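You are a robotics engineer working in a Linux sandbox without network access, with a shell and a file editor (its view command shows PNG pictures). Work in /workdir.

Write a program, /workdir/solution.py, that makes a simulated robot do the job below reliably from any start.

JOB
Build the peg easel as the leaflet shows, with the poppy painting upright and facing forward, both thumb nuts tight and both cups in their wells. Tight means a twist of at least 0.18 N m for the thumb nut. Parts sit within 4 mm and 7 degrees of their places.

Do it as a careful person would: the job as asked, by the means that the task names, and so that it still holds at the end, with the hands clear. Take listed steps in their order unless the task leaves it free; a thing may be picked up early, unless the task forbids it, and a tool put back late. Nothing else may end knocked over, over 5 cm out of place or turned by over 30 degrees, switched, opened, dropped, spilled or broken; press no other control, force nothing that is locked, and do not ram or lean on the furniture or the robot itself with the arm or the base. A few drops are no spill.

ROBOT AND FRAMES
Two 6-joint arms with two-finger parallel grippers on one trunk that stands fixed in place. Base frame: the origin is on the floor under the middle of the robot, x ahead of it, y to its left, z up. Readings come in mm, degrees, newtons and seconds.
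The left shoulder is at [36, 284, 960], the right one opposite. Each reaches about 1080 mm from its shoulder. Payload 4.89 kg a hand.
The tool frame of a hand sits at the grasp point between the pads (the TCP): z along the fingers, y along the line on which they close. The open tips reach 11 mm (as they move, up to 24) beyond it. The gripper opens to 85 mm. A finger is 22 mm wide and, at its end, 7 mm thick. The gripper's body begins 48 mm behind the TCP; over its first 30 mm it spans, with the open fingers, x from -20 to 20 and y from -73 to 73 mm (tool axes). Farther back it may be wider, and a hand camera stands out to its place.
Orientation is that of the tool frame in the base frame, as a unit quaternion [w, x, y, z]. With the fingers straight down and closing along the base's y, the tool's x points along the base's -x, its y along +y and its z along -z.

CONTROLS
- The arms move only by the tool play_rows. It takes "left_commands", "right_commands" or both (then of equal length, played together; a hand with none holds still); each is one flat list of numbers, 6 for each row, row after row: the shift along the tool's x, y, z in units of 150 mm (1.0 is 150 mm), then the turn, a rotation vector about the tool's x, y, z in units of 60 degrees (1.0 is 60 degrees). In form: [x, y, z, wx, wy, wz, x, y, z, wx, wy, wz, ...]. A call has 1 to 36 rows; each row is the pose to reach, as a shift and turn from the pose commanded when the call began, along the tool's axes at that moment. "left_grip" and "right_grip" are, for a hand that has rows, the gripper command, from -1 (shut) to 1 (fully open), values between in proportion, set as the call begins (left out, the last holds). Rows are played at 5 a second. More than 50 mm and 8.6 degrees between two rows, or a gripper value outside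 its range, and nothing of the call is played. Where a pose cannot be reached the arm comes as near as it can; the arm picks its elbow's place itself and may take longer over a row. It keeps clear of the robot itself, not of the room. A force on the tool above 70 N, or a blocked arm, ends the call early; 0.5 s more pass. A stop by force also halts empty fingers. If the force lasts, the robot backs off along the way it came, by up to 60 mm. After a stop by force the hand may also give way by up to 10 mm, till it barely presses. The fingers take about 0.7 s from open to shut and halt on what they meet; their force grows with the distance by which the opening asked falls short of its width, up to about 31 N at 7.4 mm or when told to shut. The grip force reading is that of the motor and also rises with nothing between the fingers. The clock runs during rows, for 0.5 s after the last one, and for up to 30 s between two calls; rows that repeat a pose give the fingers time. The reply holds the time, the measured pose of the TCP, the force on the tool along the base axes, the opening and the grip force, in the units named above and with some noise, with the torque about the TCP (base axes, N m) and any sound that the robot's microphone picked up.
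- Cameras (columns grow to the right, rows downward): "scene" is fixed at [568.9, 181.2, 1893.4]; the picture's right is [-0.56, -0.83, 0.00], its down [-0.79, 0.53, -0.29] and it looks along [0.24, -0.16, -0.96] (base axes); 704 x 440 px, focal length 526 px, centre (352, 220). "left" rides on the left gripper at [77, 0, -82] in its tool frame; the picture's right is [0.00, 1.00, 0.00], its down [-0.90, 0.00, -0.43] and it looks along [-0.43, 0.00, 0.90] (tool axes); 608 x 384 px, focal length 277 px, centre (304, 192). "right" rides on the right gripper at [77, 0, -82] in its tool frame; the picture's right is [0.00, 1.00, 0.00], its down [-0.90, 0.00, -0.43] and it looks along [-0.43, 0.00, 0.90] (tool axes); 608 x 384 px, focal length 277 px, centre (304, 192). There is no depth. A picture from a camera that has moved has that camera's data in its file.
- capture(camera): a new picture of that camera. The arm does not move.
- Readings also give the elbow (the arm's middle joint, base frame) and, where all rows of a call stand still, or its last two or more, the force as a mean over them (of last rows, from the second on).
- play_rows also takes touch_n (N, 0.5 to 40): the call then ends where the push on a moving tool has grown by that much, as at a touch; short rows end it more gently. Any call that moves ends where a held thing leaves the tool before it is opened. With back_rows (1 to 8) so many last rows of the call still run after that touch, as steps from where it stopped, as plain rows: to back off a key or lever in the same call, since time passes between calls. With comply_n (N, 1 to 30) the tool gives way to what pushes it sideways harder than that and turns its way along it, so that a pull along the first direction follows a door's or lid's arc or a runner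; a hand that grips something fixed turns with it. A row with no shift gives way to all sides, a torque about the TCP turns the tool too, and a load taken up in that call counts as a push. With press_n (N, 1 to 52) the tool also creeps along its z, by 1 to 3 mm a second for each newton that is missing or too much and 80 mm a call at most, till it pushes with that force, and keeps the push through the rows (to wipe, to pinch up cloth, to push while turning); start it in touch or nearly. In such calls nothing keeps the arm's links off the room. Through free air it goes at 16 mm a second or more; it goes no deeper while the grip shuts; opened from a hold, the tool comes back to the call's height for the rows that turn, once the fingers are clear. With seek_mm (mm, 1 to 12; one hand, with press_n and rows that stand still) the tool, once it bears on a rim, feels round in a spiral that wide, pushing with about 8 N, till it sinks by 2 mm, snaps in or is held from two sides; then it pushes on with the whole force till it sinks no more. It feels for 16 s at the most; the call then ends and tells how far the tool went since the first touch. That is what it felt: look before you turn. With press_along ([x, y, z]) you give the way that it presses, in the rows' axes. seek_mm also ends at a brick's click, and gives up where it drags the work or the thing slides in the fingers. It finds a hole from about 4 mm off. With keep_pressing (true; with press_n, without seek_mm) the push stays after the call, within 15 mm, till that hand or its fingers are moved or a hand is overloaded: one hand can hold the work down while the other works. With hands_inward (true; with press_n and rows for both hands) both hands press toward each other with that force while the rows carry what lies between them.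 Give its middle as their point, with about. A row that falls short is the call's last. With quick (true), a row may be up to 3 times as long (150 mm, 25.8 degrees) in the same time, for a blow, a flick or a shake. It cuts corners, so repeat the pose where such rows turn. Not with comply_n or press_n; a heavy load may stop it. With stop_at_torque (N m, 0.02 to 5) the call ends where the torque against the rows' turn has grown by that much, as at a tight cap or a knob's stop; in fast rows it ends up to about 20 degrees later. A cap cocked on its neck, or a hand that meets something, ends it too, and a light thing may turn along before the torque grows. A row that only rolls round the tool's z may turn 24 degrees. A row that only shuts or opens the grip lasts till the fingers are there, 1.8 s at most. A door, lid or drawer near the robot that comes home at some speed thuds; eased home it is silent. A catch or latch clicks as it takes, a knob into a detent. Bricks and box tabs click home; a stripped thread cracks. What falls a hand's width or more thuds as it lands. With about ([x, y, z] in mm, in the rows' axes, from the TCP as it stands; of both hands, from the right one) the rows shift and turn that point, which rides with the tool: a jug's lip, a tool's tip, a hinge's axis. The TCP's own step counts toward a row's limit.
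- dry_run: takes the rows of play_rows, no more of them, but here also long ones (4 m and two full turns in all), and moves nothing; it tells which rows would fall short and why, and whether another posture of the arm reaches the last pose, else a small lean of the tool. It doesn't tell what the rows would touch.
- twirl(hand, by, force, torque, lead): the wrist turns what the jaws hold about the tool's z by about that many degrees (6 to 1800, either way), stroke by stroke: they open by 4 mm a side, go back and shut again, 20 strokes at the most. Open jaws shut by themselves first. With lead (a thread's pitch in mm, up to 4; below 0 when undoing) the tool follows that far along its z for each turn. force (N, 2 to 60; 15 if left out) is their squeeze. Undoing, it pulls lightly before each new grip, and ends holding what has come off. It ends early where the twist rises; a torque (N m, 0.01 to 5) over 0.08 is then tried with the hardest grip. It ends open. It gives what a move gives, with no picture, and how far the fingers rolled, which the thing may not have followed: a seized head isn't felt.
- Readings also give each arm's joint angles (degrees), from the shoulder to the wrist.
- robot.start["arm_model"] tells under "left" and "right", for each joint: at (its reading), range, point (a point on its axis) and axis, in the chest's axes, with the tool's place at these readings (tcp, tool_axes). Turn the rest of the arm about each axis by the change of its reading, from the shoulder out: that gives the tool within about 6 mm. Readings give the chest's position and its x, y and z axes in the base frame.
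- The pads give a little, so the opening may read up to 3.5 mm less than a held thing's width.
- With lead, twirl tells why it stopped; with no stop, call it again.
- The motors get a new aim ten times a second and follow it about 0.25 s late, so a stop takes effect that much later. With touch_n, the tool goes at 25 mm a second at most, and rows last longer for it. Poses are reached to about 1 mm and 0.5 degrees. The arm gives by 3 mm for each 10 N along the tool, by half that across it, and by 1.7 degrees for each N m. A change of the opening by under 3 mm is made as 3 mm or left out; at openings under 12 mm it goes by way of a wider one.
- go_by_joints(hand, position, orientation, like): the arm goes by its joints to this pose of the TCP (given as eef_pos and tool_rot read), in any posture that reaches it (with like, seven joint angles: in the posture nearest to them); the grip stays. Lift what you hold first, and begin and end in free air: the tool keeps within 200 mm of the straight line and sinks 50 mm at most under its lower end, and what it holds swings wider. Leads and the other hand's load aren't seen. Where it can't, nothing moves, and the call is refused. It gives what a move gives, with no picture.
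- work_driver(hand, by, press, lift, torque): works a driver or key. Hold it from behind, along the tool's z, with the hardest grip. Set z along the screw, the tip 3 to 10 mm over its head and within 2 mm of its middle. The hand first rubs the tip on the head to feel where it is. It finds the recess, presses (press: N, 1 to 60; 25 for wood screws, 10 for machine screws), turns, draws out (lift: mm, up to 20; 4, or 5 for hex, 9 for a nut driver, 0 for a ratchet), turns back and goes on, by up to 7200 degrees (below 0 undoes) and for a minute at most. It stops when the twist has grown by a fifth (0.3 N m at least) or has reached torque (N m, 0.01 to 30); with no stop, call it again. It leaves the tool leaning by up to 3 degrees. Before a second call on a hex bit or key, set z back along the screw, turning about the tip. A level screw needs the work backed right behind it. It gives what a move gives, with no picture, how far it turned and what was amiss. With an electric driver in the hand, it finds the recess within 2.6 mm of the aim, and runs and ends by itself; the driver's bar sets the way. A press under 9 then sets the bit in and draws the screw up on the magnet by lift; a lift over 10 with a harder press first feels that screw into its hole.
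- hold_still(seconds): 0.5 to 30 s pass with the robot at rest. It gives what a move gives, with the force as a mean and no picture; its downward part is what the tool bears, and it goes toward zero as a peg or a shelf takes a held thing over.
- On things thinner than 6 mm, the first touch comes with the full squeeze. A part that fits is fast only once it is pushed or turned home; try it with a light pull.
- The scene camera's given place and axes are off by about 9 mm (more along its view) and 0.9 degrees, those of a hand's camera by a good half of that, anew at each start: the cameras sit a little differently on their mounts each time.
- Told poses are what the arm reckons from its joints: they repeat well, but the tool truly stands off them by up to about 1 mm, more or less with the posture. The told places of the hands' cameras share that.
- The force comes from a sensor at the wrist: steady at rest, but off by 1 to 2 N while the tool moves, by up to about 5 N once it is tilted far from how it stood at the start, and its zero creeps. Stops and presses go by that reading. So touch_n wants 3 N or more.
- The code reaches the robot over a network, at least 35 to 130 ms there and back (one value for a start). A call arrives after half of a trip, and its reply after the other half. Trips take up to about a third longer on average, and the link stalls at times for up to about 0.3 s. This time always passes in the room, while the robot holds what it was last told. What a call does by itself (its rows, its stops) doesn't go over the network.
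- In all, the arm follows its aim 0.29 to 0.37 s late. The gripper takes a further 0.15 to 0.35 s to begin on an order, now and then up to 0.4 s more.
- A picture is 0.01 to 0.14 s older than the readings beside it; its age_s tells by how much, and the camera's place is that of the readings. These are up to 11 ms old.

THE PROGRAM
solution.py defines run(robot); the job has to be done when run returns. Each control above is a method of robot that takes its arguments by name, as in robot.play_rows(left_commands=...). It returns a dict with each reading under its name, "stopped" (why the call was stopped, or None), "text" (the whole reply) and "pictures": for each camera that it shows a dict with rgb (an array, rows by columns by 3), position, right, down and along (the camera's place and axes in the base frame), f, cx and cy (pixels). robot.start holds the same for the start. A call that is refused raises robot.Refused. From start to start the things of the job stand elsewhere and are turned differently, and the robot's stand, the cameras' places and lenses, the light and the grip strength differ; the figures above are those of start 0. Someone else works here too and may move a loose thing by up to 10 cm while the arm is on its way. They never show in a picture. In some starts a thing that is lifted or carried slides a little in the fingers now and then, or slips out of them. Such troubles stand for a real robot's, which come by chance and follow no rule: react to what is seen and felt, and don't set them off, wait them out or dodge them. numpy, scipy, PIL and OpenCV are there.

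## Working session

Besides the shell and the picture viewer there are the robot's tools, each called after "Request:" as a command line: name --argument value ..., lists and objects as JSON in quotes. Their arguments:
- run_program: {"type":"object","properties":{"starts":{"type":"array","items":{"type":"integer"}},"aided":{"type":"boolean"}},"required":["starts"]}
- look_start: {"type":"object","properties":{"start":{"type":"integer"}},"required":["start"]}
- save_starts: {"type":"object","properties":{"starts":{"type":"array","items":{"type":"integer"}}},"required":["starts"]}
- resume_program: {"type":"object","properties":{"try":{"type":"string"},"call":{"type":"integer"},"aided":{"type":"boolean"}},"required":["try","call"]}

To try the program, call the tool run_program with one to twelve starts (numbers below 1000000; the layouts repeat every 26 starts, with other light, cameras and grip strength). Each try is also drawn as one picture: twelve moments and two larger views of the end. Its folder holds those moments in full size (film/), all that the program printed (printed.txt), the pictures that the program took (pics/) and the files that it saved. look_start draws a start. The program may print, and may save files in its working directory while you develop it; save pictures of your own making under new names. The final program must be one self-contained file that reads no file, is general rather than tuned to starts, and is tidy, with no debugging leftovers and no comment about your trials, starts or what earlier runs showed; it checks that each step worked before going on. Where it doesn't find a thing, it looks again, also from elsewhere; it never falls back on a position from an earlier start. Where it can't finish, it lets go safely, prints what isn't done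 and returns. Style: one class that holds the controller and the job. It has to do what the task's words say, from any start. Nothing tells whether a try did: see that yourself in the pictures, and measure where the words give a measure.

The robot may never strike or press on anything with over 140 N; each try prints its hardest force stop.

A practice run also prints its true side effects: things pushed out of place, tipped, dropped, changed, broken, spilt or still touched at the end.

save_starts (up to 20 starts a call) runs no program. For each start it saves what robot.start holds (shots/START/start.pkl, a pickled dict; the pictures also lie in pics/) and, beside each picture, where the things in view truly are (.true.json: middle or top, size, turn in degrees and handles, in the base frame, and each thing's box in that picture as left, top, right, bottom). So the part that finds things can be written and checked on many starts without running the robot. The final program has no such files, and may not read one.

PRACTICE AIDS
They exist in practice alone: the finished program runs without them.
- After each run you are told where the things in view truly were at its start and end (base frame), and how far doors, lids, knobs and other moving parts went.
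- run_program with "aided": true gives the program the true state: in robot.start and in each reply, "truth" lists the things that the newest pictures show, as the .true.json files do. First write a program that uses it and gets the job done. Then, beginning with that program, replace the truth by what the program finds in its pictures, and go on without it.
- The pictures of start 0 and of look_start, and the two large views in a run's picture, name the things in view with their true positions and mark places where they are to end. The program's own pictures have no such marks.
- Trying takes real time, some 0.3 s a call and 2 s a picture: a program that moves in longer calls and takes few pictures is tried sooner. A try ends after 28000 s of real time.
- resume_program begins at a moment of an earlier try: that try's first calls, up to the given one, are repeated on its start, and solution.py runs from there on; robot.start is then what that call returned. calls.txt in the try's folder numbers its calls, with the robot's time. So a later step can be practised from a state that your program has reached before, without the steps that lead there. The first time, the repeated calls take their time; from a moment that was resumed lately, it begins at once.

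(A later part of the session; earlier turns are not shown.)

```bash
cd /workdir && cat src/10_head.py
```

```text
"""Builds the peg easel of the leaflet with two arms, their hand cameras and their force sensors.

Lengths are in mm, angles in degrees, poses are 4 x 4 matrices. The base is first set with its front
to the robot, for the uprights and the pegs, and then turned round, so that its top leans into reach.
Parts are found by fitting the edges of their models to the pictures.
"""
from contextlib import contextmanager
from functools import lru_cache
from itertools import islice, product
from types import SimpleNamespace as Record

import cv2
import numpy as np
from scipy.sparse.csgraph import dijkstra
from scipy.spatial.transform import Rotation

EYE = np.eye(4)
UP = np.array([0.0, 0.0, 1.0])
SIDES = {"left": 1, "right": -1}
OTHER = {"left": "right", "right": "left"}


# ---------------------------------------------------------------- poses

def shift(x=0.0, y=0.0, z=0.0):
    pose = np.eye(4)
    pose[:3, 3] = x, y, z
    return pose


def spin(vector):
    pose = np.eye(4)
    pose[:3, :3] = Rotation.from_rotvec(np.radians(vector)).as_matrix()
    return pose


def turn(axis, degrees):
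    return spin(np.eye(3)["xyz".index(axis)] * degrees)


def twist(vector):
    return shift(*vector[:3]) @ spin(vector[3:])


def untwist(pose):
    return np.r_[pose[:3, 3], np.degrees(Rotation.from_matrix(pose[:3, :3]).as_rotvec())]


def inverse(pose):
    return np.linalg.inv(pose)


def carry(pose, points):
    return np.asarray(points, float) @ pose[:3, :3].T + pose[:3, 3]


def length(vectors):
    return np.linalg.norm(vectors, axis=-1)


def unit(vectors):
    vectors = np.asarray(vectors, float)
    return vectors / np.maximum(length(vectors), 1e-9)[..., None]


def frame(origin, z, y):
    """The pose at origin with this z axis, and its y axis as near to y as can be."""
    pose = np.eye(4)
    z = unit(z)
    x = unit(np.cross(y, z))
    pose[:3] = np.c_[x, np.cross(z, x), z, origin]
    return pose


def angle(a, b):
    return np.degrees(np.arccos(np.clip(unit(a) @ unit(b), -1, 1)))


def apart(a, b):
    """Distance and angle between two poses."""
    step = untwist(inverse(a) @ b)
    return length(step[:3]), length(step[3:])


DOWN = turn("y", 180)


# ---------------------------------------------------------------- solids

def box(low, high, place=EYE):
    low, high = np.array(low, float), np.array(high, float)
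    return place @ shift(*(low + high) / 2), (high - low) / 2


def rod(bottom, top, radius, place=EYE):
    return place @ shift(z=(bottom + top) / 2), np.array([radius, radius, (top - bottom) / 2])


def dots(points):
    """Points as balls: rows of centre and radius."""
    return np.c_[points, np.zeros(len(points))]


def ring(radius, count):
    """Points, tangents and outward normals of a circle about z."""
    a = (np.arange(count) + 0.5) * 2 * np.pi / count
    out = np.c_[np.cos(a), np.sin(a), 0 * a]
    return out * radius, np.cross(UP, out), out


def round_hole(place, diameter):
    points, tangents, out = ring(diameter / 2, 12 if diameter < 20 else 28)
    return carry(place, points), tangents @ place[:3, :3].T, -out @ place[:3, :3].T, place[:3, 2]


def square_hole(place, width, depth):
    points, tangents = [], []
    for quarter, (half, off) in enumerate([(width / 2, depth / 2), (depth / 2, width / 2)] * 2):
        side = place @ turn("z", 90 * quarter)
        points.append(carry(side, [[t * half, -off, 0] for t in (-0.7, -0.25, 0.25, 0.7)]))
        tangents.append(np.tile(side[:3, 0], (4, 1)))
    points, tangents = np.vstack(points), np.vstack(tangents)
    return points, tangents, np.cross(place[:3, 2], tangents), place[:3, 2]


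def box_edges(place, half):
    """Rows of point, tangent, both face normals and both face widths along the edges of a box."""
    rows = []
    for k in range(3):
        i, j = (k + 1) % 3, (k + 2) % 3
        count = int(np.clip(half[k] / 2, 3, 44))
        for a, b in ((-1, -1), (-1, 1), (1, -1), (1, 1)):
            for t in (np.arange(count) + 0.5) / count * 2 - 1:
                point = np.zeros(3)
                point[[k, i, j]] = t * (half[k] - 1), a * half[i], b * half[j]
                rows.append(np.r_[carry(place, point), place[:3, k], a * place[:3, i], b * place[:3, j],
                                  2 * half[j], 2 * half[i]])
    return np.array(rows)


def rod_edges(place, half, eye):
    """The same rows for the rims of a rod and for its sides as seen from eye."""
    radius, height = half[0], half[2]
    points, tangents, out = ring(radius, 24 if radius > 5 else 8)
    sizes = np.tile([2 * height, 2 * radius], (len(out), 1))
    rows = [np.c_[points + s * height * UP, tangents, out, 0 * out + s * UP, sizes] for s in (-1, 1)]
    eye = carry(inverse(place), eye)
    if length(eye[:2]) > radius * 1.05:
        for s in (-1, 1):
            a = np.arctan2(eye[1], eye[0]) + s * np.arccos(radius / length(eye[:2]))
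            side = np.array([np.cos(a), np.sin(a), 0])
            to_eye = unit(eye * [1, 1, 0] - radius * side)
            rows += [np.r_[radius * side + z * UP, UP, side + to_eye, side - to_eye, 99, 99][None]
                     for z in np.linspace(1.5 - height, height - 1.5, int(0.8 * height)) if height > 2.5]
    rows = np.vstack(rows)
    rows[:, :12] = (rows[:, :12].reshape(-1, 4, 3) @ place[:3, :3].T).reshape(-1, 12)
    rows[:, :3] += place[:3, 3]
    return rows


def crossing(points, eye, place, half, is_rod=False):
    """At which shares of their way to eye the points enter a solid and leave it."""
    back = inverse(place)
    start = carry(back, points)
    way = carry(back, eye) - start
    way[np.abs(way) < 1e-9] = 1e-9
    a, b = (-half - start) / way, (half - start) / way
    enter, leave = np.minimum(a, b).max(1), np.maximum(a, b).min(1)
    if is_rod:
        square = (way[:, :2] ** 2).sum(1)
        middle = -(start[:, :2] * way[:, :2]).sum(1) / square
        chord = np.sqrt(np.maximum(middle ** 2 - ((start[:, :2] ** 2).sum(1) - half[0] ** 2) / square, 0))
        enter, leave = np.maximum(enter, middle - chord), np.minimum(leave, middle + chord)
    return np.maximum(enter, 0), np.minimum(leave, 1)


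def hidden(points, eye, place, half, is_rod=False):
    """Which points the solid hides from eye."""
    return np.less(*crossing(points, eye, place, half - 0.25, is_rod))


def gleaming(points, eye, up):
    """Which points are hidden by a cup where it looks grey: in its mouth and where it mirrors what is above."""
    enter, leave = crossing(points, eye, *CUP.solids[0])
    surface, sight = points + leave[:, None] * (eye - points), unit(points - eye)
    normals = np.where(np.abs(surface[:, 2:] - 15) > 14.9, UP, unit(surface * [1, 1, 0]))
    mirrored = sight - 2 * (sight * normals).sum(1)[:, None] * normals
    return (enter < leave) & ((surface[:, 2] > 29.9) | ((mirrored * up).sum(1) > 0))


def distances(points, place, half, is_rod=False):
    """Distances from a solid's surface, negative inside."""
    local = np.abs((points - place[:3, 3]) @ place[:3, :3])
    over = np.stack([length(local[..., :2]) - half[0], local[..., 2] - half[2]], -1) if is_rod else local - half
    return length(np.maximum(over, 0)) + np.minimum(over.max(-1), 0)


def resting(attitude, cloud, middle):
    """The pose in this attitude that has middle over the origin and the lowest point of cloud at height 0."""
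    return shift(*-carry(attitude, middle)[:2], -carry(attitude, cloud)[:, 2].min()) @ attitude


def shape(name, boxes=(), rods=(), holes=(), rests=(EYE,), lays=(), twins=(EYE,), colour="wood", enough=0.68):
    """A model: its solids, the edges that a picture shows, how it may be found lying (best first), how else
    it can be laid and its equivalent poses."""
    edges, cloud = [np.zeros((0, 14))], []
    for k, (place, half) in enumerate(boxes):
        rows = box_edges(place, half)
        for other in list(boxes[:k]) + list(boxes[k + 1:]):
            rows = rows[distances(rows[:, :3], *other) > 0.3]
        edges.append(rows)
        cloud += [rows[::3, :3], carry(place, half * (np.indices((2, 2, 2)).reshape(3, -1).T * 2 - 1))]
    for place, half in rods:
        cloud += [carry(place, ring(half[0], 12)[0] + z * half[2] * UP) for z in (-1, 0, 1)]
    cloud = np.vstack(cloud)
    middle = (cloud.min(0) + cloud.max(0)) / 2
    rests, lays = ([resting(attitude, cloud, middle) for attitude in group] for group in (rests, [rests[0], *lays]))
    return Record(name=name, boxes=boxes, rods=rods, holes=holes, edges=np.vstack(edges), cloud=cloud, middle=middle,
                  radius=length(cloud - middle).max(), rests=rests, lays=lays, twins=twins, colour=colour,
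                  round=not boxes, solids=[(*s, False) for s in boxes] + [(*s, True) for s in rods], grasps=[],
                  enough=enough)


def outline(model, eye, focal):
    """Points, tangents, outward directions and kinds (0 crease, 1 silhouette, 2 hole) of the visible edges."""
    rows = np.vstack([model.edges] + [rod_edges(place, half, eye) for place, half in model.rods])
    is_open = model is CUP and unit(eye - 30 * UP)[2] > 0.3
    rows = rows[rows[:, 2] < 23] if is_open else rows
    sight = eye - rows[:, :3]
    facing = np.c_[(sight * rows[:, 6:9]).sum(1), (sight * rows[:, 9:12]).sum(1)]
    pixels = focal * facing * rows[:, 12:] / (sight ** 2).sum(1)[:, None]
    seen = (facing > 0).any(1) & ~((facing > 0).all(1) & (pixels.min(1) < 2.5))
    rows, facing = rows[seen], facing[seen]
    parts = [(rows[:, :3], rows[:, 3:6], rows[:, 6:9] + rows[:, 9:12], 1 - (facing > 0).all(1))]
    for points, tangents, out, normal in model.holes:
        if unit(eye - points[0]) @ normal > 0.3:
            parts.append((points, tangents, out, np.full(len(points), 2)))
    points, tangents, out, kinds = (np.concatenate(p) for p in zip(*parts))
    seen = ~np.any([hidden(points, eye, *solid) for solid in model.solids], axis=0)
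    if model is CUP:
        points[kinds < 2, :2] *= 0.962 + 0.0028 * points[kinds < 2, 2:]
    if is_open:
        floor, along, outward = ring(15.45, 28)
        inside = length((floor + (eye - floor) * 29 / (eye[2] - 1))[:, :2]) < 14.5
        seen = np.r_[seen & ((kinds == 2) | (inside.sum() < 9)), inside]
        parts = (points, tangents, out, kinds), (floor + UP, along, outward, np.zeros(len(floor), int))
        points, tangents, out, kinds = (np.concatenate(p) for p in zip(*parts))
    return points[seen], tangents[seen], out[seen], kinds[seen]


# ---------------------------------------------------------------- the hand

LENS = frame([76.6, 0, -81.6], [-0.4302, 0, 0.9027], [-0.9027, 0, -0.4302])
SIGHT = frame([0, 0, 12], [0, 0, 12] - LENS[:3, 3], [0, 1, 0])
COMPLIANCE = np.array([0.15, 0.15, 0.3])


def tip(gap):
    """How far the fingertips reach beyond the TCP at this opening."""
    return np.sqrt(57.15 ** 2 - (gap / 2 - 6) ** 2) - 33.15


@lru_cache(maxsize=None)
def hand_balls(gap):
    """Rows of centre and radius of balls that fill the hand, in the tool frame."""
    y, z = gap / 2, tip(gap)
    knuckle = -68 - 20 * (gap / 85) ** 2
    finger = [(x, y + 3.5, z - d, 3.5) for x in (-7.5, 0, 7.5) for d in (3.5, 11, 19, 27, 34)]
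    finger += [(x, y + t, z, 0) for x in (-11, 11) for t in (0, 7)]
    finger += [(x, y + 7.5, z - d, 6) for x in (-5, 5) for d in (13, 23, 33)]
    finger += [(x, y + 10, z - 48, 11) for x in (-9, 9)] + [(x, y / 2 + 11, z / 2 - 65, 11) for x in (-9, 9)]
    finger += [(0, y + 23, z - 52, 13), (0, y / 2 + 40, (z - 52 + knuckle) / 2, 14), (0, 56, knuckle, 14),
               (0, 13, -68, 21), (0, 22, -88, 22), (84, 7, -98, 19)]
    finger = np.array(finger, float)
    body = [(0, 0, -d, 42) for d in (122, 148, 175, 205)] + [(0, 0, -242, 64), (0, 0, -265, 62),
                                                             (-44, 0, -102, 25), (55, 0, -115, 10)]
    return np.vstack([finger, finger * [1, -1, 1, 1], body])


def span(gap):
    """Points in the space between the fingers, in the tool frame."""
    return np.array([(0, y * gap, tip(gap) - d) for y in (-0.3, -0.1, 0.1, 0.3) for d in (6, 22, 38)])


# Shares of the shoulder, the elbow and the wrist's three corners in a ball's centre, and its radius.
ARM_BALLS = np.array([(1 - t, t, -1, 1, 0, 100) for t in (0.3, 0.5, 0.7, 0.85, 1)]
                     + [(0, 1 - t, t, 0, 0, min(102 - 48 * t, 92)) for t in np.linspace(0, 1, 10)]
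                     + [(0, 0, 1 - t, t, 0, 66) for t in (-0.2, 0.3, 0.65, 1)]
                     + [(0, 0, 0, 1 - t, t, 64) for t in (-0.25, 0.5)])


def finger_mask(gap, lens, picture):
    """Where a hand's picture shows its own fingers."""
    y, z = gap / 2, tip(gap)
    pieces = [[(11.5, y - 0.3, z + 0.5), (11.5, y + 8, z + 0.5), (11.5, y - 0.3, z - 38), (11.5, y + 8, z - 38)],
              [(11, y + 2, z - 6), (11, y + 14, z - 6), (11, y + 2, z - 45), (11, y + 16, z - 45)],
              [(20, y + 1, z - 38), (20, y + 18, z - 38), (20, 2, -70), (20, 22, -70)],
              [(15, y + 8, z - 38), (15, y + 33, z - 43), (15, 70, -72), (15, y + 8, z - 60)]]
    mask = np.zeros(picture.rgb.shape[:2], np.uint8)
    for piece in pieces:
        corners = np.vstack([piece, np.array(piece) * [-1, 1, 1]])
        for side in (1, -1):
            pixels = project(picture, lens, corners * [1, side, 1])[0]
            cv2.fillConvexPoly(mask, cv2.convexHull(np.int32(np.round(pixels))), 1)
    return mask


def pinch(point, tilt, width, place=EYE, cost=0.0):
    """Both grasps whose fingertips end at point, closing along y and leaning by tilt from -z, in the axes of place."""
    tool = place @ shift(*point) @ turn("y", 180 + tilt) @ shift(z=-tip(width))
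    return [Record(pose=tool @ turn("z", roll), width=width, cost=cost) for roll in (0, 180)]


def pinches(place, width, depth, spots, tilts):
    """Grasps on a bar along place's x whose top is at place; spots and tilts map values to their costs."""
    grasps = []
    for spot, spot_cost in spots.items():
        for tilt, tilt_cost in tilts.items():
            sin = np.sin(np.radians(tilt))
            point = [spot - min(depth, 20) / 2 * sin, 0, 11 * abs(sin) - depth]
            grasps += pinch(point, tilt, width, place, spot_cost + tilt_cost)
    return grasps


def leaning(*tilts, each=0.03):
    return {sign * tilt: each * tilt for tilt in tilts for sign in (1, -1)}


# ---------------------------------------------------------------- the kit

LEAN = 12.0
MAST = shift(0, 14.6, 55) @ turn("x", -LEAN)
FOOTPRINT = np.array([110.0, 103.0, 300.0])
SOCKET_DEPTH = 36.0
UPRIGHT_DEPTH, PEG_HEAD = 16.0, 17.4
BOARD_THICKNESS = 6.0
THREAD_LENGTH, THREAD_PITCH = 7.0, 1.0
NUT_TORQUE = 0.27
PEG_OPENING, NUT_OPENING, LEDGE_OPENING = 13, 34, 68
STROKE = 167.0
EASY_REACH, FULL_REACH = 800.0, 830.0
STEEP, LEVEL = (45, 60, 72), (65, 80, 90)
ALL_ROUND = [turn("z", a) for a in range(0, 360, 15)]
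ON_END = [turn("y", 90), turn("y", -90)]

BASE = shape(
    "base",
    [box((-110, -19, -44.5), (110, 19, 0), MAST), box((-110, -102.5, 16), (110, -54.5, 30))]
    + [box((x - 10.6, -102, 0), (x + 10.6, 102, 16)) for x in (-89.8, 89.8)],
    holes=[square_hole(MAST @ shift(x), 20.7, 16.6) for x in (-60, 60)]
    + [round_hole(shift(x, -78.5, 30), 34.6) for x in (-45, 45)])
UPRIGHT = shape(
    "upright", [box((-10, -8, 0), (10, 8, 240))], [rod(240, 270, 2.5)],
    [round_hole(turn("x", 90 * s) @ shift(0, 56 * s, 8), 7) for s in (1, -1)],
    rests=[turn("x", -90), turn("y", 90)], lays=[turn("y", 90)], twins=[EYE, turn("z", 180)])
LEDGE = shape(
    "ledge", [box((-110, -27, 0), (110, 27, 20)), box((-110, -27, 20), (110, -17.5, 29))],
    holes=[square_hole(shift(x, 11, z) @ turn("x", a), 20.7, 16.6) for x in (-60, 60) for z, a in ((20, 0), (0, 180))],
    rests=[EYE, turn("x", 169), turn("x", 90), turn("x", -90)], lays=ON_END)
HOLDER = shape(
    "holder", [box((-80, -27, 9), (80, 27, 23)), box((-80, -27, 0), (80, -19.5, 9)), box((-80, 20, 0), (80, 27, 9))],
    holes=[square_hole(shift(x, 11, z) @ turn("x", a), 20.7, 16.6) for x in (-60, 60) for z, a in ((23, 0), (9, 180))],
    rests=[turn("x", a) for a in (0, 180, 90, -90)], lays=ON_END)
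RAIL = shape(
    "rail", [box((-80, -12, 0), (80, 12, 16))],
    holes=[round_hole(shift(x, 0, z) @ turn("x", a), 8.6) for x in (-60, 60) for z, a in ((16, 0), (0, 180))],
    rests=[EYE, turn("x", 90)], lays=ON_END, twins=[EYE, turn("z", 180)])
PAINTING = shape("painting", [box((-90, -8, 0), (90, 8, 130))], colour="canvas", enough=0.35)
PEG = shape("peg", rods=[rod(0, PEG_HEAD, 7.7), rod(-23.5, 0, 2.7), rod(-26, -23.5, 1.7)],
            rests=[turn("y", 90), EYE, turn("y", 180)], twins=ALL_ROUND, colour="red", enough=0.5)
NUT = shape("nut", rods=[rod(5, 14, 12.7), rod(0, 5, 7.7)],
            holes=[round_hole(shift(z=14), 6), round_hole(turn("x", 180), 7.8)],
            rests=[EYE, turn("y", 40), turn("y", 90), turn("y", 180)], lays=[turn("y", 90)], twins=ALL_ROUND,
            colour="brass", enough=0.48)
CUP = shape("cup", rods=[rod(0, 30, 16.6)], holes=[round_hole(shift(z=30), 34.1)],
            rests=[EYE, turn("y", 20), turn("y", 90)], lays=[turn("y", 90)], twins=ALL_ROUND, colour="metal",
            enough=0.55)
BLOCK = shape("peg block", [box((-40.5, -13, 0), (40.5, 13, 30))],
              holes=[round_hole(shift(x, 0, 30), 7) for x in (-27, 27)], enough=0.6)
RACK = shape("rack", [box((-60, y - 6, 0), (60, y + 6, 20)) for y in (-15, 15)])
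BOARD = shape("parts board", [box((-150, -130, 0), (150, 130, BOARD_THICKNESS)),
                              box((140, -130, BOARD_THICKNESS), (150, 130, 18))], colour="board", enough=0.58)
STOCK = [(BASE, 1), (BOARD, 2), (LEDGE, 1), (HOLDER, 1), (PAINTING, 1), (UPRIGHT, 2), (RAIL, 1), (BLOCK, 1),
         (CUP, 2), (NUT, 2), (PEG, 2)]

BASE.grasps = (pinches(MAST, 38, 30, {0: 0}, leaning(0, 15, 30))
               + pinches(shift(0, -78.5, 30), 48, 20, {0: 1}, leaning(0, 15, 30, 45)))
UPRIGHT.grasps = pinches(frame([0, -8, 0], [0, -1, 0], [-1, 0, 0]), 20, 13.5,
                         {65: 0, 80: 0.3, 100: 0.8, 120: 1.5}, leaning(0, 8, 18, 30, each=0.02))
UPRIGHT.grasps += pinches(frame([10, 0, 0], [1, 0, 0], [0, -1, 0]), 16, 16,
                          {80: 2, 110: 2.5}, leaning(0, 20, 40, each=0.02))
for end in (1, -1):
    LEDGE.grasps += pinches(shift(z=20), 54, 17.5, {95 * end: 0}, {end * t: 0.01 * t for t in (20, 30, 40)})
LEDGE.grasps += pinches(shift(z=20), 54, 17.5, {0: 0}, leaning(0, 20))
HOLDER.grasps = pinches(shift(z=23), 54, 20, {0: 0, -15: 0.5, 15: 0.5}, leaning(0, 10, 20, 30))
RAIL.grasps = pinches(shift(z=16), 24, 13.5, {0: 0, -20: 0.5, 20: 0.5}, leaning(0, 15, 30))
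for bar, faces in (
        (LEDGE, [(0, 20, 0, 54, 17), (0, 0, 180, 54, 16), (-27, 14.5, 90, 29, 20), (27, 10, -90, 20, 20)]),
        (HOLDER, [(0, 23, 0, 54, 20), (0, 0, 180, 54, 20), (-27, 11.5, 90, 23, 20), (27, 11.5, -90, 23, 20)]),
        (RAIL, [(0, 16, 0, 24, 13.5), (-12, 8, 90, 16, 20)])):
    for (y, z, roll, width, depth), end in product(faces, (1, -1)):
        bar.grasps += pinches(shift(0, y, z) @ turn("x", roll), width, depth,
                              {end * (bar.cloud[:, 0].max() - 25): 4}, {end * 45: 0})
PAINTING.grasps = pinches(shift(z=130), 16, 17, {0: 0, -15: 0.5, 15: 0.5}, leaning(0, 10, 20, 30))
for tilt in (0, 20, 40, 55, 65, 80):
    PEG.grasps += pinch([min(11 * np.cos(np.radians(tilt)) - 6, 0.5) * (tilt > 45) - 2 * (25 < tilt < 45), 0, 3.5],
                        tilt, 16, cost=0.015 * tilt)
for off, depth in product((0, -5, 5), (6, 4)):
    PEG.grasps += pinch([off, -4, -depth], 0, 44, turn("x", 90), cost=5 - depth / 2)
for (spot, width), tilt in product(((9, 16), (3, 16), (-3, 16), (-13, 5.4)), (70, 90, 110)):
    PEG.grasps += pinch([11 * abs(np.cos(np.radians(tilt))) - 5.5, 0, spot], tilt, width, cost=3 - spot / 15)
PEG.grasps += pinch([-3, 0, 8], 130, 16, cost=3)
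NUT.grasps = pinch([0, 0, 3], 0, 26) + pinch([-8, 0, 9], 90, 26, cost=2) + pinch([0, 0, 11.5], 180, 26, cost=2)
for tilt, point in ((25, [-3, 0, 7.2]), (45, [-3, 0, 10.3]), (55, [-3, 0, 11.5]), (135, [-3, 0, 4])):
    NUT.grasps += pinch(point, tilt, 26, cost=1)
NUT_GRASP = pinch([0, 0, 5], 0, 26)[0].pose
for tilt in (0, 10, 20, 35, 50):
    sin = np.sin(np.radians(tilt))
    CUP.grasps += pinch([-8 * sin, 0, 14 + 8 * sin], tilt, 34, cost=0.03 * tilt)
for tilt, point in ((40, [-5, 0, 12]), (90, [-7, 0, 15]), (130, [-6, 0, 13]), (140, [-5, 0, 14]), (180, [0, 0, 16])):
    CUP.grasps += pinch(point, tilt, 34, cost=2)


# ---------------------------------------------------------------- pictures

def project(picture, lens, points):
    """Pixels and depths of points, seen from the pose lens."""
    local = (np.asarray(points, float) - lens[:3, 3]) @ lens[:3, :3]
    return picture.centre + picture.f * local[..., :2] / np.maximum(local[..., 2:], 1), local[..., 2]


def sample(image, pixels):
    pixels = np.float32(pixels)
    return cv2.remap(image, pixels[..., 0], pixels[..., 1], cv2.INTER_CUBIC, borderMode=cv2.BORDER_REPLICATE)
```

```bash
cd /workdir && cat src/50_look.py && cat src/60_plan.py
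```

```text
    # ------------------------------------------------------------ looking

    def survey(self, jitter):
        """Pictures of the whole table from both hands."""
        views = [(800, 440, 330, -10, 8), (840, 280, 300, -80, 5), (830, 40, 320, -70, -12),
                 (810, 60, 320, 0, 0), (820, 90, 290, 100, 8), (800, 300, 320, 70, 12)]
        pictures = []
        for side, sign in SIDES.items():
            if self.held[side]:
                continue
            self.park_other(side)
            for view in views:
                x, y, distance, yaw, pitch = view + jitter * self.random.normal(size=5) * [30, 40, 15, 15, 5]
                pose = turn("z", yaw * sign) @ turn("y", pitch) @ DOWN
                pose = shift(*[x, y * sign, self.table.height] - carry(pose @ LENS, [0, -36, distance + 10])) @ pose
                if self.route(side, pose) is not None:
                    self.travel(side, pose, gap=85)
                    pictures.append(self.capture(side))
        return pictures

    def calibrate(self, pictures, things, reaches, slack=0):
        """Fits how the cameras sit on the hands together with the poses of things."""
        unknowns = [self.unknown(self.mount, side, [5, 5, 6, 0.6, 0.6, 0.6]) for side in SIDES]
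        for thing in things:
            flat = thing.model is BASE or thing.model is BOARD
            unknowns.append(self.freedom(thing, [10, 10, 0.05, 0.05, 0.05, 5] if flat else [3, 3, 2, 2, 2, 2]))
        self.fit(pictures, unknowns, reaches, slack)

    def find_base(self, pictures):
        """Finds the base, and with it roughly how the cameras sit on the hands."""
        for pose in self.outline_guesses(BASE, BASE.rests[0], pictures, self.window(), 3):
            base, self.mount = self.new_thing(BASE, pose), {side: EYE for side in SIDES}
            self.calibrate(pictures, [base], (4, 4, 3, 2, 1.5, 1.5), slack=14)
            if self.likeness(pictures, base) > BASE.enough:
                self.base, self.things = base, [base]
                return

    def find_edges(self, pictures):
        """Finds the table's near edge, and the foot of the leaflet behind the boards."""
        boards = np.mean([board.pose[0, 3] for board in self.all_of(BOARD)])
        grid = self.grid(((boards - 290, -500), (boards - 165, 500)), 2.0)
        edges = self.slopes_from_above(pictures, "canvas", grid, self.table.height).real.mean(1)
        self.table.near, self.table.far = grid[0][np.argmax(edges), 0], boards + 170

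    def window(self, beyond=0):
        """The corners of the part of the table on which things are looked for."""
        near, far = self.table.near or 600, self.table.far or 1060
        return np.array([(near, -590 - beyond), (far + beyond, 590 + beyond)])

    def take_stock(self):
        """Finds the table's edge and every part, looking again from other places for what is missing."""
        pictures = self.survey(jitter=False)
        self.trim_cameras(pictures)
        for attempt in range(4):
            if attempt:
                pictures += self.survey(jitter=True)
            if not self.base:
                self.find_base(pictures)
            for model, count in STOCK if self.base else ():
                if len(self.all_of(model)) < count:
                    rests = model.rests if attempt else model.rests[:1]
                    for likeness, thing in self.search(model, pictures, self.window(), rests, 3 + 2 * count + attempt):
                        if likeness > model.enough and len(self.all_of(model)) < count and not self.crowded(thing):
                            self.things.append(thing)
                    if model is BOARD and len(self.all_of(model)) == count:
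                        self.find_edges(pictures)
            missing = [model.name for model, count in STOCK if len(self.all_of(model)) < count]
            if not missing:
                break
        else:
            raise Setback("not found: " + ", ".join(missing))
        self.calibrate(pictures, [t for t in self.things if t.model.colour in ("wood", "board")], (2, 1.5))
        self.things.append(self.new_thing(RACK, self.all_of(PAINTING)[0].pose))

    def vantage(self, side, points, distance, slants, taken=(), without=None, coming=()):
        """A tool pose within easy reach that shows the points well, from another side than the eyes taken.

        It keeps clear of the poses that the other tool is coming to.
        """
        centre, other = points.mean(0), np.vstack([self.other_arm(side, pose) for pose in [None, *coming]])
        balls = self.body(OTHER[side], self.aim[OTHER[side]], self.gap(OTHER[side]))
        things = [(t.model, self.where(t)) for t in self.things if t is not without]
        rolls = np.array([turn("z", roll) for roll in range(0, 360, 30)])
        poses, costs = [], []
        for slant, azimuth in product({*slants, min(slants) - 15}, range(0, 360, 20)):
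            ray = shift(*centre) @ turn("z", azimuth) @ turn("y", 180 - slant)
            alike = sum(max(0, 1 - angle(-ray[:3, 2], before - centre) / 60) for before in taken)
            for scale in (1, 1.25, 1.6):
                hid = 1 - self.unblocked(carry(ray, [0, 0, -scale * distance]), points, balls, things).mean()
                poses += list(ray @ rolls @ shift(0, 0.12 * scale * distance, -scale * distance) @ inverse(LENS))
                costs += [5 * hid + 4 * alike + 3 * (scale - 1) + 0.7 * (slant not in slants)] * len(rolls)
        joints, spare = self.solve_joints(side, poses)
        effort = length((joints - self.solve_joints(side, self.aim[side])[0]) * [1, 1, 0.6, 0.6, 0.6, 0.3])
        order = [k for k in np.argsort(costs + effort / 100) if spare[k] > 10]
        clear = (poses[k] for k in order if self.free_room(side, poses[k], other, 85) > 14)
        return next((pose for pose in islice(clear, 6) if self.route(side, pose) is not None), None)

    def look_at(self, side, points, distance, count, slants=(20, 35), without=None):
        """Up to count pictures of the points from different sides."""
        pictures = []
        for _ in range(count):
            taken = [picture.told[:3, 3] for picture in pictures]
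            pose = self.vantage(side, points, distance, slants, taken, without)
            if pose is None:
                self.park_other(side)
                pose = self.vantage(side, points, distance, slants, taken, without)
            if pose is not None:
                self.travel(side, pose, gap=85)
                pictures.append(self.capture(side))
        return pictures

    def loose(self):
        return [t for t in self.things if t.seat is None and t.model.grasps and not self.is_held(t)]

    def is_gone(self, pictures, thing):
        """Whether the pictures show a thing's place well, and the thing is not there."""
        shown = sum(self.in_sight(p, carry(thing.pose, thing.model.cloud), thing).mean() for p in pictures
                    if length(p.told[:3, 3] - self.middle(thing)) < 380)
        if shown < 1.3 or self.likeness(pictures, thing) > 0.8 * thing.model.enough:
            return False
        before = thing.pose
        if self.settle(pictures, thing, rough=True) > thing.model.enough:
            return False
        thing.pose = before
        return True

    def lose(self, thing):
        """Books a thing as fallen to the table, to be looked for."""
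        thing.pose, thing.seat = shift(*self.middle(thing)[:2], self.table.height) @ thing.model.rests[0], None
        self.lost.append(thing)

    def free_hand(self, thing):
        """The empty hand that is nearest to a thing."""
        empty = [side for side in SIDES if not self.held[side]]
        return max(empty, key=lambda side: SIDES[side] * (self.middle(thing)[1] - 1))

    def find_again(self, thing):
        """Looks for a thing that is not where it was: first around that place, then all over the table."""
        model, centre = thing.model, np.r_[self.middle(thing)[:2], self.table.height + 10]
        family = self.family(thing)
        side = self.free_hand(thing)
        around = centre + np.vstack([ring(70, 8)[0], ring(130, 8)[0]])
        pictures = []
        for reach in (150, 1000, 1000):
            if reach < 1000:
                pictures += self.look_at(side, around, 330 if len(family) == 1 else 470, 3, (10, 25), thing)
            else:
                pictures += self.survey(jitter=len(pictures) > 3)
            window = np.clip([centre[:2] - reach, centre[:2] + reach], *self.window(90))
            everything, self.things = self.things, [t for t in self.things if not any(t is f for f in family)]
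            found = [t for likeness, t in self.search(model, pictures, window, model.rests)
                     if likeness > model.enough and not self.crowded(t)]
            self.things = everything
            if found:
                thing.pose = found[0].pose
                return
        raise Setback(f"the {model.name} cannot be found")

    def inspect(self, thing, side):
        """Measures a loose thing from close by, and follows up whatever is seen to have been moved."""
        model = thing.model
        for _ in range(3):
            pictures = self.look_at(side, carry(thing.pose, model.cloud[::3]), 165 + 0.7 * model.radius,
                                    3 if model.round else 2, without=thing)
            others = [t for t in self.loose() if t is not thing and self.is_gone(pictures, t)]
            best = self.unstick(pictures, thing, self.settle(pictures, thing, rough=True))
            if model.round and best < 0.8:
                window = self.middle(thing)[:2] + [[-30, -30], [30, 30]]
                everything, self.things = self.things, [t for t in self.things if t is not thing]
                for likeness, other in self.search(model, pictures, window, model.rests, 2):
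                    if likeness > best and not self.crowded(other):
                        best, thing.pose = likeness, other.pose
                self.things = everything
            for other in others + [thing] * int(best < model.enough):
                self.find_again(other)
            if best >= model.enough and not others:
                return pictures
        raise Setback(f"the {model.name} cannot be made out")

    # ------------------------------------------------------------ choosing grasps

    def strain(self, side, poses, gap, without=(), brush=0.0):
        """The cost of the tool passing through poses: low with room and reach to spare, infinite without.

        After setbacks the costs are shaken, so that another way gets its turn.
        """
        joints, spare = self.solve_joints(side, poses)
        if spare.min() < 3 or np.abs(np.diff(joints, axis=0)).max() > 60:
            return np.inf
        least = 40.0
        for pose in poses:
            balls = self.body(side, pose, gap)
            balls[:, 3] += 4 * (balls[:, 3] > 12)
            least = min(least, self.room(balls, without, ground=6) + brush)
            if least < 1.2:
                return np.inf
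        roll, shake = np.abs(joints[:, 5]).max(), self.doubt * self.random.random()
        return 8 / least + 20 / (spare.min() + 5) + roll / 400 + max(roll - 155, 0) / 8 + shake

    def pick_options(self, side, thing, pose):
        """For each grasp that can take the thing at pose: its cost, the thing's pose as a twin, and the opening."""
        options, family = {}, self.family(thing)
        if thing.model.round and abs(pose[2, 2]) < 0.99:
            pose = frame(pose[:3, 3], pose[:3, 2], np.cross(UP, pose[:3, 2]))
        for index, grasp in enumerate(thing.model.grasps):
            tools = [(pose @ twin, pose @ twin @ grasp.pose) for twin in thing.model.twins]
            tools = [pair for pair in tools if pair[1][2, 2] < -0.5 and abs(pair[1][2, 1]) < 0.8]
            for place, tool in tools:
                path = [tool, tool @ shift(z=-20), tool @ shift(z=-60), shift(z=40) @ tool]
                for margin, brush, extra in ((14, 0, 0), (7, 0, 1), (6, 2.5, 6)):
                    cost = extra + 2 * (1 + tool[2, 2]) + 2 * abs(tool[2, 1]) + grasp.cost
                    if cost < options.get(index, [np.inf])[0]:
                        cost += self.strain(side, path, grasp.width + margin, family[:1], brush)
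                        if cost < options.get(index, [np.inf])[0]:
                            options[index] = (cost, place, grasp.width + margin)
        return options

    def seat_of(self, task, twin, height=0.0):
        """A part's pose on the base, height mm short of its seat, as the uprights that take it really stand."""
        pose = shift(*-height * task.way) @ task.seat @ twin
        hosts = [t for t in self.all_of(UPRIGHT) if t.seat is not None and np.sign(t.seat[0, 3]) in task.hosts]
        if not hosts:
            return pose
        top = UPRIGHT.cloud[UPRIGHT.cloud[:, 2] > 170]
        meant, real = (np.vstack([carry(getattr(t, key), top) for t in hosts]) for key in ("meant", "seat"))
        rotation = Rotation.align_vectors(real - real.mean(0), meant - meant.mean(0))[0]
        return shift(*real.mean(0)) @ spin(rotation.as_rotvec(degrees=True)) @ shift(*-meant.mean(0)) @ pose

    def approach(self, task, twin, grip, height):
        """The tool pose that holds a part height mm short of its seat."""
        return self.base.pose @ self.seat_of(task, twin, height) @ inverse(grip)

    def stop_short(self, task, grip, width):
        """How far from its seat a part comes to a stop: a nut at its thread, a peg where the fingertips would touch."""
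        if task.model is not PEG:
            return THREAD_LENGTH * (task.model is NUT)
        corners = carry(inverse(grip), [[x, 0, tip(width)] for x in (-11, 11)])
        return max(0.0, 2 - corners[:, 2].min())

    def seat_option(self, side, thing, task, grip, width, brush=0.0):
        """The cost of mounting a part that is held with this grip, and the twin of its seat that is easiest."""
        short = self.stop_short(task, grip, width)
        heights = np.linspace(short * (task.model is PEG), task.entry + 25, 3 + int(task.entry / 40))
        best = (np.inf, None)
        if short > 13 or task.model is NUT and angle(grip[:3, 2], -UP) > 8:
            return best
        for twin in task.model.twins:
            path = [self.approach(task, twin, grip, height) for height in heights]
            if path[0][2, 2] < 0.1:
                cost = self.strain(side, [path[0] @ shift(z=-45)] + path, width + 10, [thing], brush)
                best = min(best, (cost, twin), key=lambda option: option[0])
        return best

    def seat_costs(self, thing, task):
        return {side: [self.seat_option(side, thing, task, inverse(grasp.pose), grasp.width)[0]
                       for grasp in thing.model.grasps] for side in SIDES}

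    def choose(self, thing, pose, follow_costs):
        """The cheapest way to take a thing at pose, given what each grasp costs afterwards; None if there is none."""
        plans = [Record(cost=cost + follow_costs[side][index], side=side, grasp=thing.model.grasps[index], pose=place,
                        opening=opening)
                 for side in SIDES if min(follow_costs[side]) < np.inf
                 for index, (cost, place, opening) in self.pick_options(side, thing, pose).items()]
        return min((plan for plan in plans if plan.cost < np.inf), key=lambda plan: plan.cost, default=None)

    def free_places(self, thing, rest, toward):
        """Poses in which a thing would rest clear of everything else; roomy ones with y near toward come first."""
        model, places, boards = thing.model, [], self.all_of(BOARD)
        window = (self.table.near + 50, -495), (self.table.near + 300, 500)
        for (x, y), yaw in product(np.dstack(self.grid(window, 45)).reshape(-1, 2),
                                   range(0, 360, 360 if model.round and abs(rest[2, 2]) > 0.99 else 45)):
            pose = shift(x, y, self.table.height) @ turn("z", yaw) @ rest
            points = carry(pose, model.cloud[::2])
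            over = np.min([(np.abs(carry(inverse(b.pose), points)[:, :2]) - [150, 130]).max(1) for b in boards], 0)
            if points[:, 0].min() > self.table.near + 25 and (over.min() > 6 or over.max() < -12):
                lift = BOARD_THICKNESS * (over.max() < 0)
                room = min(self.room_among(dots(points + lift * UP), [thing] + boards, 40),
                           distances(points, self.site, FOOTPRINT).min())
                if room > 12:
                    remote = abs(x - self.table.near - 110) + 0.6 * abs(y - toward)
                    places.append((remote / 10 - room, len(places), shift(z=lift) @ pose))
        return [place[2] for place in sorted(places)]

    def choose_detour(self, thing, seat_costs):
        """The cheapest way to take a thing and lay it anew that leads on to a grasp that can mount it, or None."""
        def options(pose):
            return {(side, k): option for side in SIDES for k, option in self.pick_options(side, thing, pose).items()}

        now, places = options(thing.pose), {}
        later = {(side, k): cost for side in SIDES for k, cost in enumerate(seat_costs[side])}
        stops = [options(place) for rest in thing.model.lays for toward in (thing.pose[1, 3], 0) if now
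                 for place in self.free_places(thing, rest, toward)[:24]]
        for stop in 3 * stops:
            onward = min((cost + later[key] for key, (cost, _, _) in stop.items()), default=np.inf) + 5
            for key, (cost, place, _) in stop.items():
                if cost + onward < later[key]:
                    later[key], places[key] = cost + onward, place
        plans = [Record(cost=cost + later[side, k], side=side, grasp=thing.model.grasps[k], pose=pose, opening=opening,
                        place=places[side, k])
                 for (side, k), (cost, pose, opening) in now.items() if (side, k) in places]
        return min(plans, key=lambda plan: plan.cost, default=None)

    def choose_drag(self, thing):
        """A way to draw a hemmed-in thing out with the fingertips on its top; None if there is none."""
        model, boards = thing.model, self.all_of(BOARD)
        place, half, is_rod = model.solids[0]
        points, bulk = carry(thing.pose, model.cloud) + 3 * UP, carry(thing.pose, place[:3, 3])
        top = bulk + 99 * UP * crossing(bulk[None], bulk + 99 * UP, thing.pose @ place, half, is_rod)[1]
        least, moves = min(self.room_among(dots(points), [thing]), 2) - 0.5, []
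        for move in np.vstack([ring(distance, 16)[0] for distance in (20, 35, 55)]):
            way = np.vstack([points + share * move for share in (0.25, 0.5, 0.75, 1)])
            if self.room_among(dots(way), [thing]) > least and (bulk + move)[0] > self.table.near + 40:
                room = self.room_among(dots(points + move), [thing] + boards, 60)
                moves.append((length(move) / 8 - room - 3 * self.doubt * self.random.random(), len(moves), move))
        plans, gap = [], 22 * (model is CUP and thing.pose[2, 2] > 0.6)
        for _, _, move in sorted(moves)[:10]:
            is_free = any(self.pick_options(side, thing, shift(*move) @ thing.pose) for side in SIDES)
            for side, yaw, tilt in product(SIDES, range(0, 360, 30), (0, 25, -25)):
                tool = shift(*top + 0.2 * abs(tilt) * UP) @ turn("z", yaw) @ turn("y", 180 + tilt) @ shift(z=-tip(gap))
                path = [tool @ shift(z=-50), tool, shift(*move) @ tool, shift(*move) @ tool @ shift(z=-50)]
                cost = self.strain(side, path, gap, [thing]) + abs(tilt) / 10 + 10 * (not is_free)
                plans.append(Record(cost=cost, side=side, tool=tool, move=move, gap=gap))
            if min(plan.cost for plan in plans) < 10:
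                break
        return min((plan for plan in plans if plan.cost < np.inf), key=lambda plan: plan.cost, default=None)

    def base_at(self, pose):
        """Points of the base, and of what is built on it, if it stood at pose."""
        return dots(carry(pose @ inverse(self.base.pose), self.cloud(self.base)))

    def choose_carry(self, goal):
        """A hand, a grasp and a low way by which the base gets to goal; None if there is none."""
        base, plans = self.base, []
        family = self.family(base)
        rotation = untwist(inverse(base.pose) @ goal)[5]
        ways = []
        for yaw in (rotation, rotation - 360 * np.sign(rotation))[:1 + (abs(rotation) > 150)]:
            for lift, early in product((14, 28, 48), (1, 0.5, 2)):
                steps = np.linspace(0, 1, 6 + int(abs(yaw) / 8))
                way = [shift(*(goal - base.pose)[:3, 3] * t ** early + lift * UP) @ base.pose @ turn("z", yaw * t)
                       for t in steps]
                if min(self.room(self.base_at(pose), family) for pose in way) > 6:
                    ways += [way + [goal]] * int(self.room_among(self.base_at(goal), family) > 1)
                    break
        for side, way in product(SIDES, ways):
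            for index, (cost, _, opening) in self.pick_options(side, base, base.pose).items():
                grasp = BASE.grasps[index]
                path = [pose @ grasp.pose for pose in way] + [goal @ grasp.pose @ shift(z=-60)]
                start, base.pose = base.pose, goal
                cost += self.strain(side, path[-3:], opening, family[:1])
                base.pose = start
                cost += self.strain(side, path, opening, family)
                plans.append(Record(cost=cost, side=side, grasp=grasp, pose=base.pose, opening=opening, way=way))
        return min((plan for plan in plans if plan.cost < np.inf), key=lambda plan: plan.cost, default=None)
```

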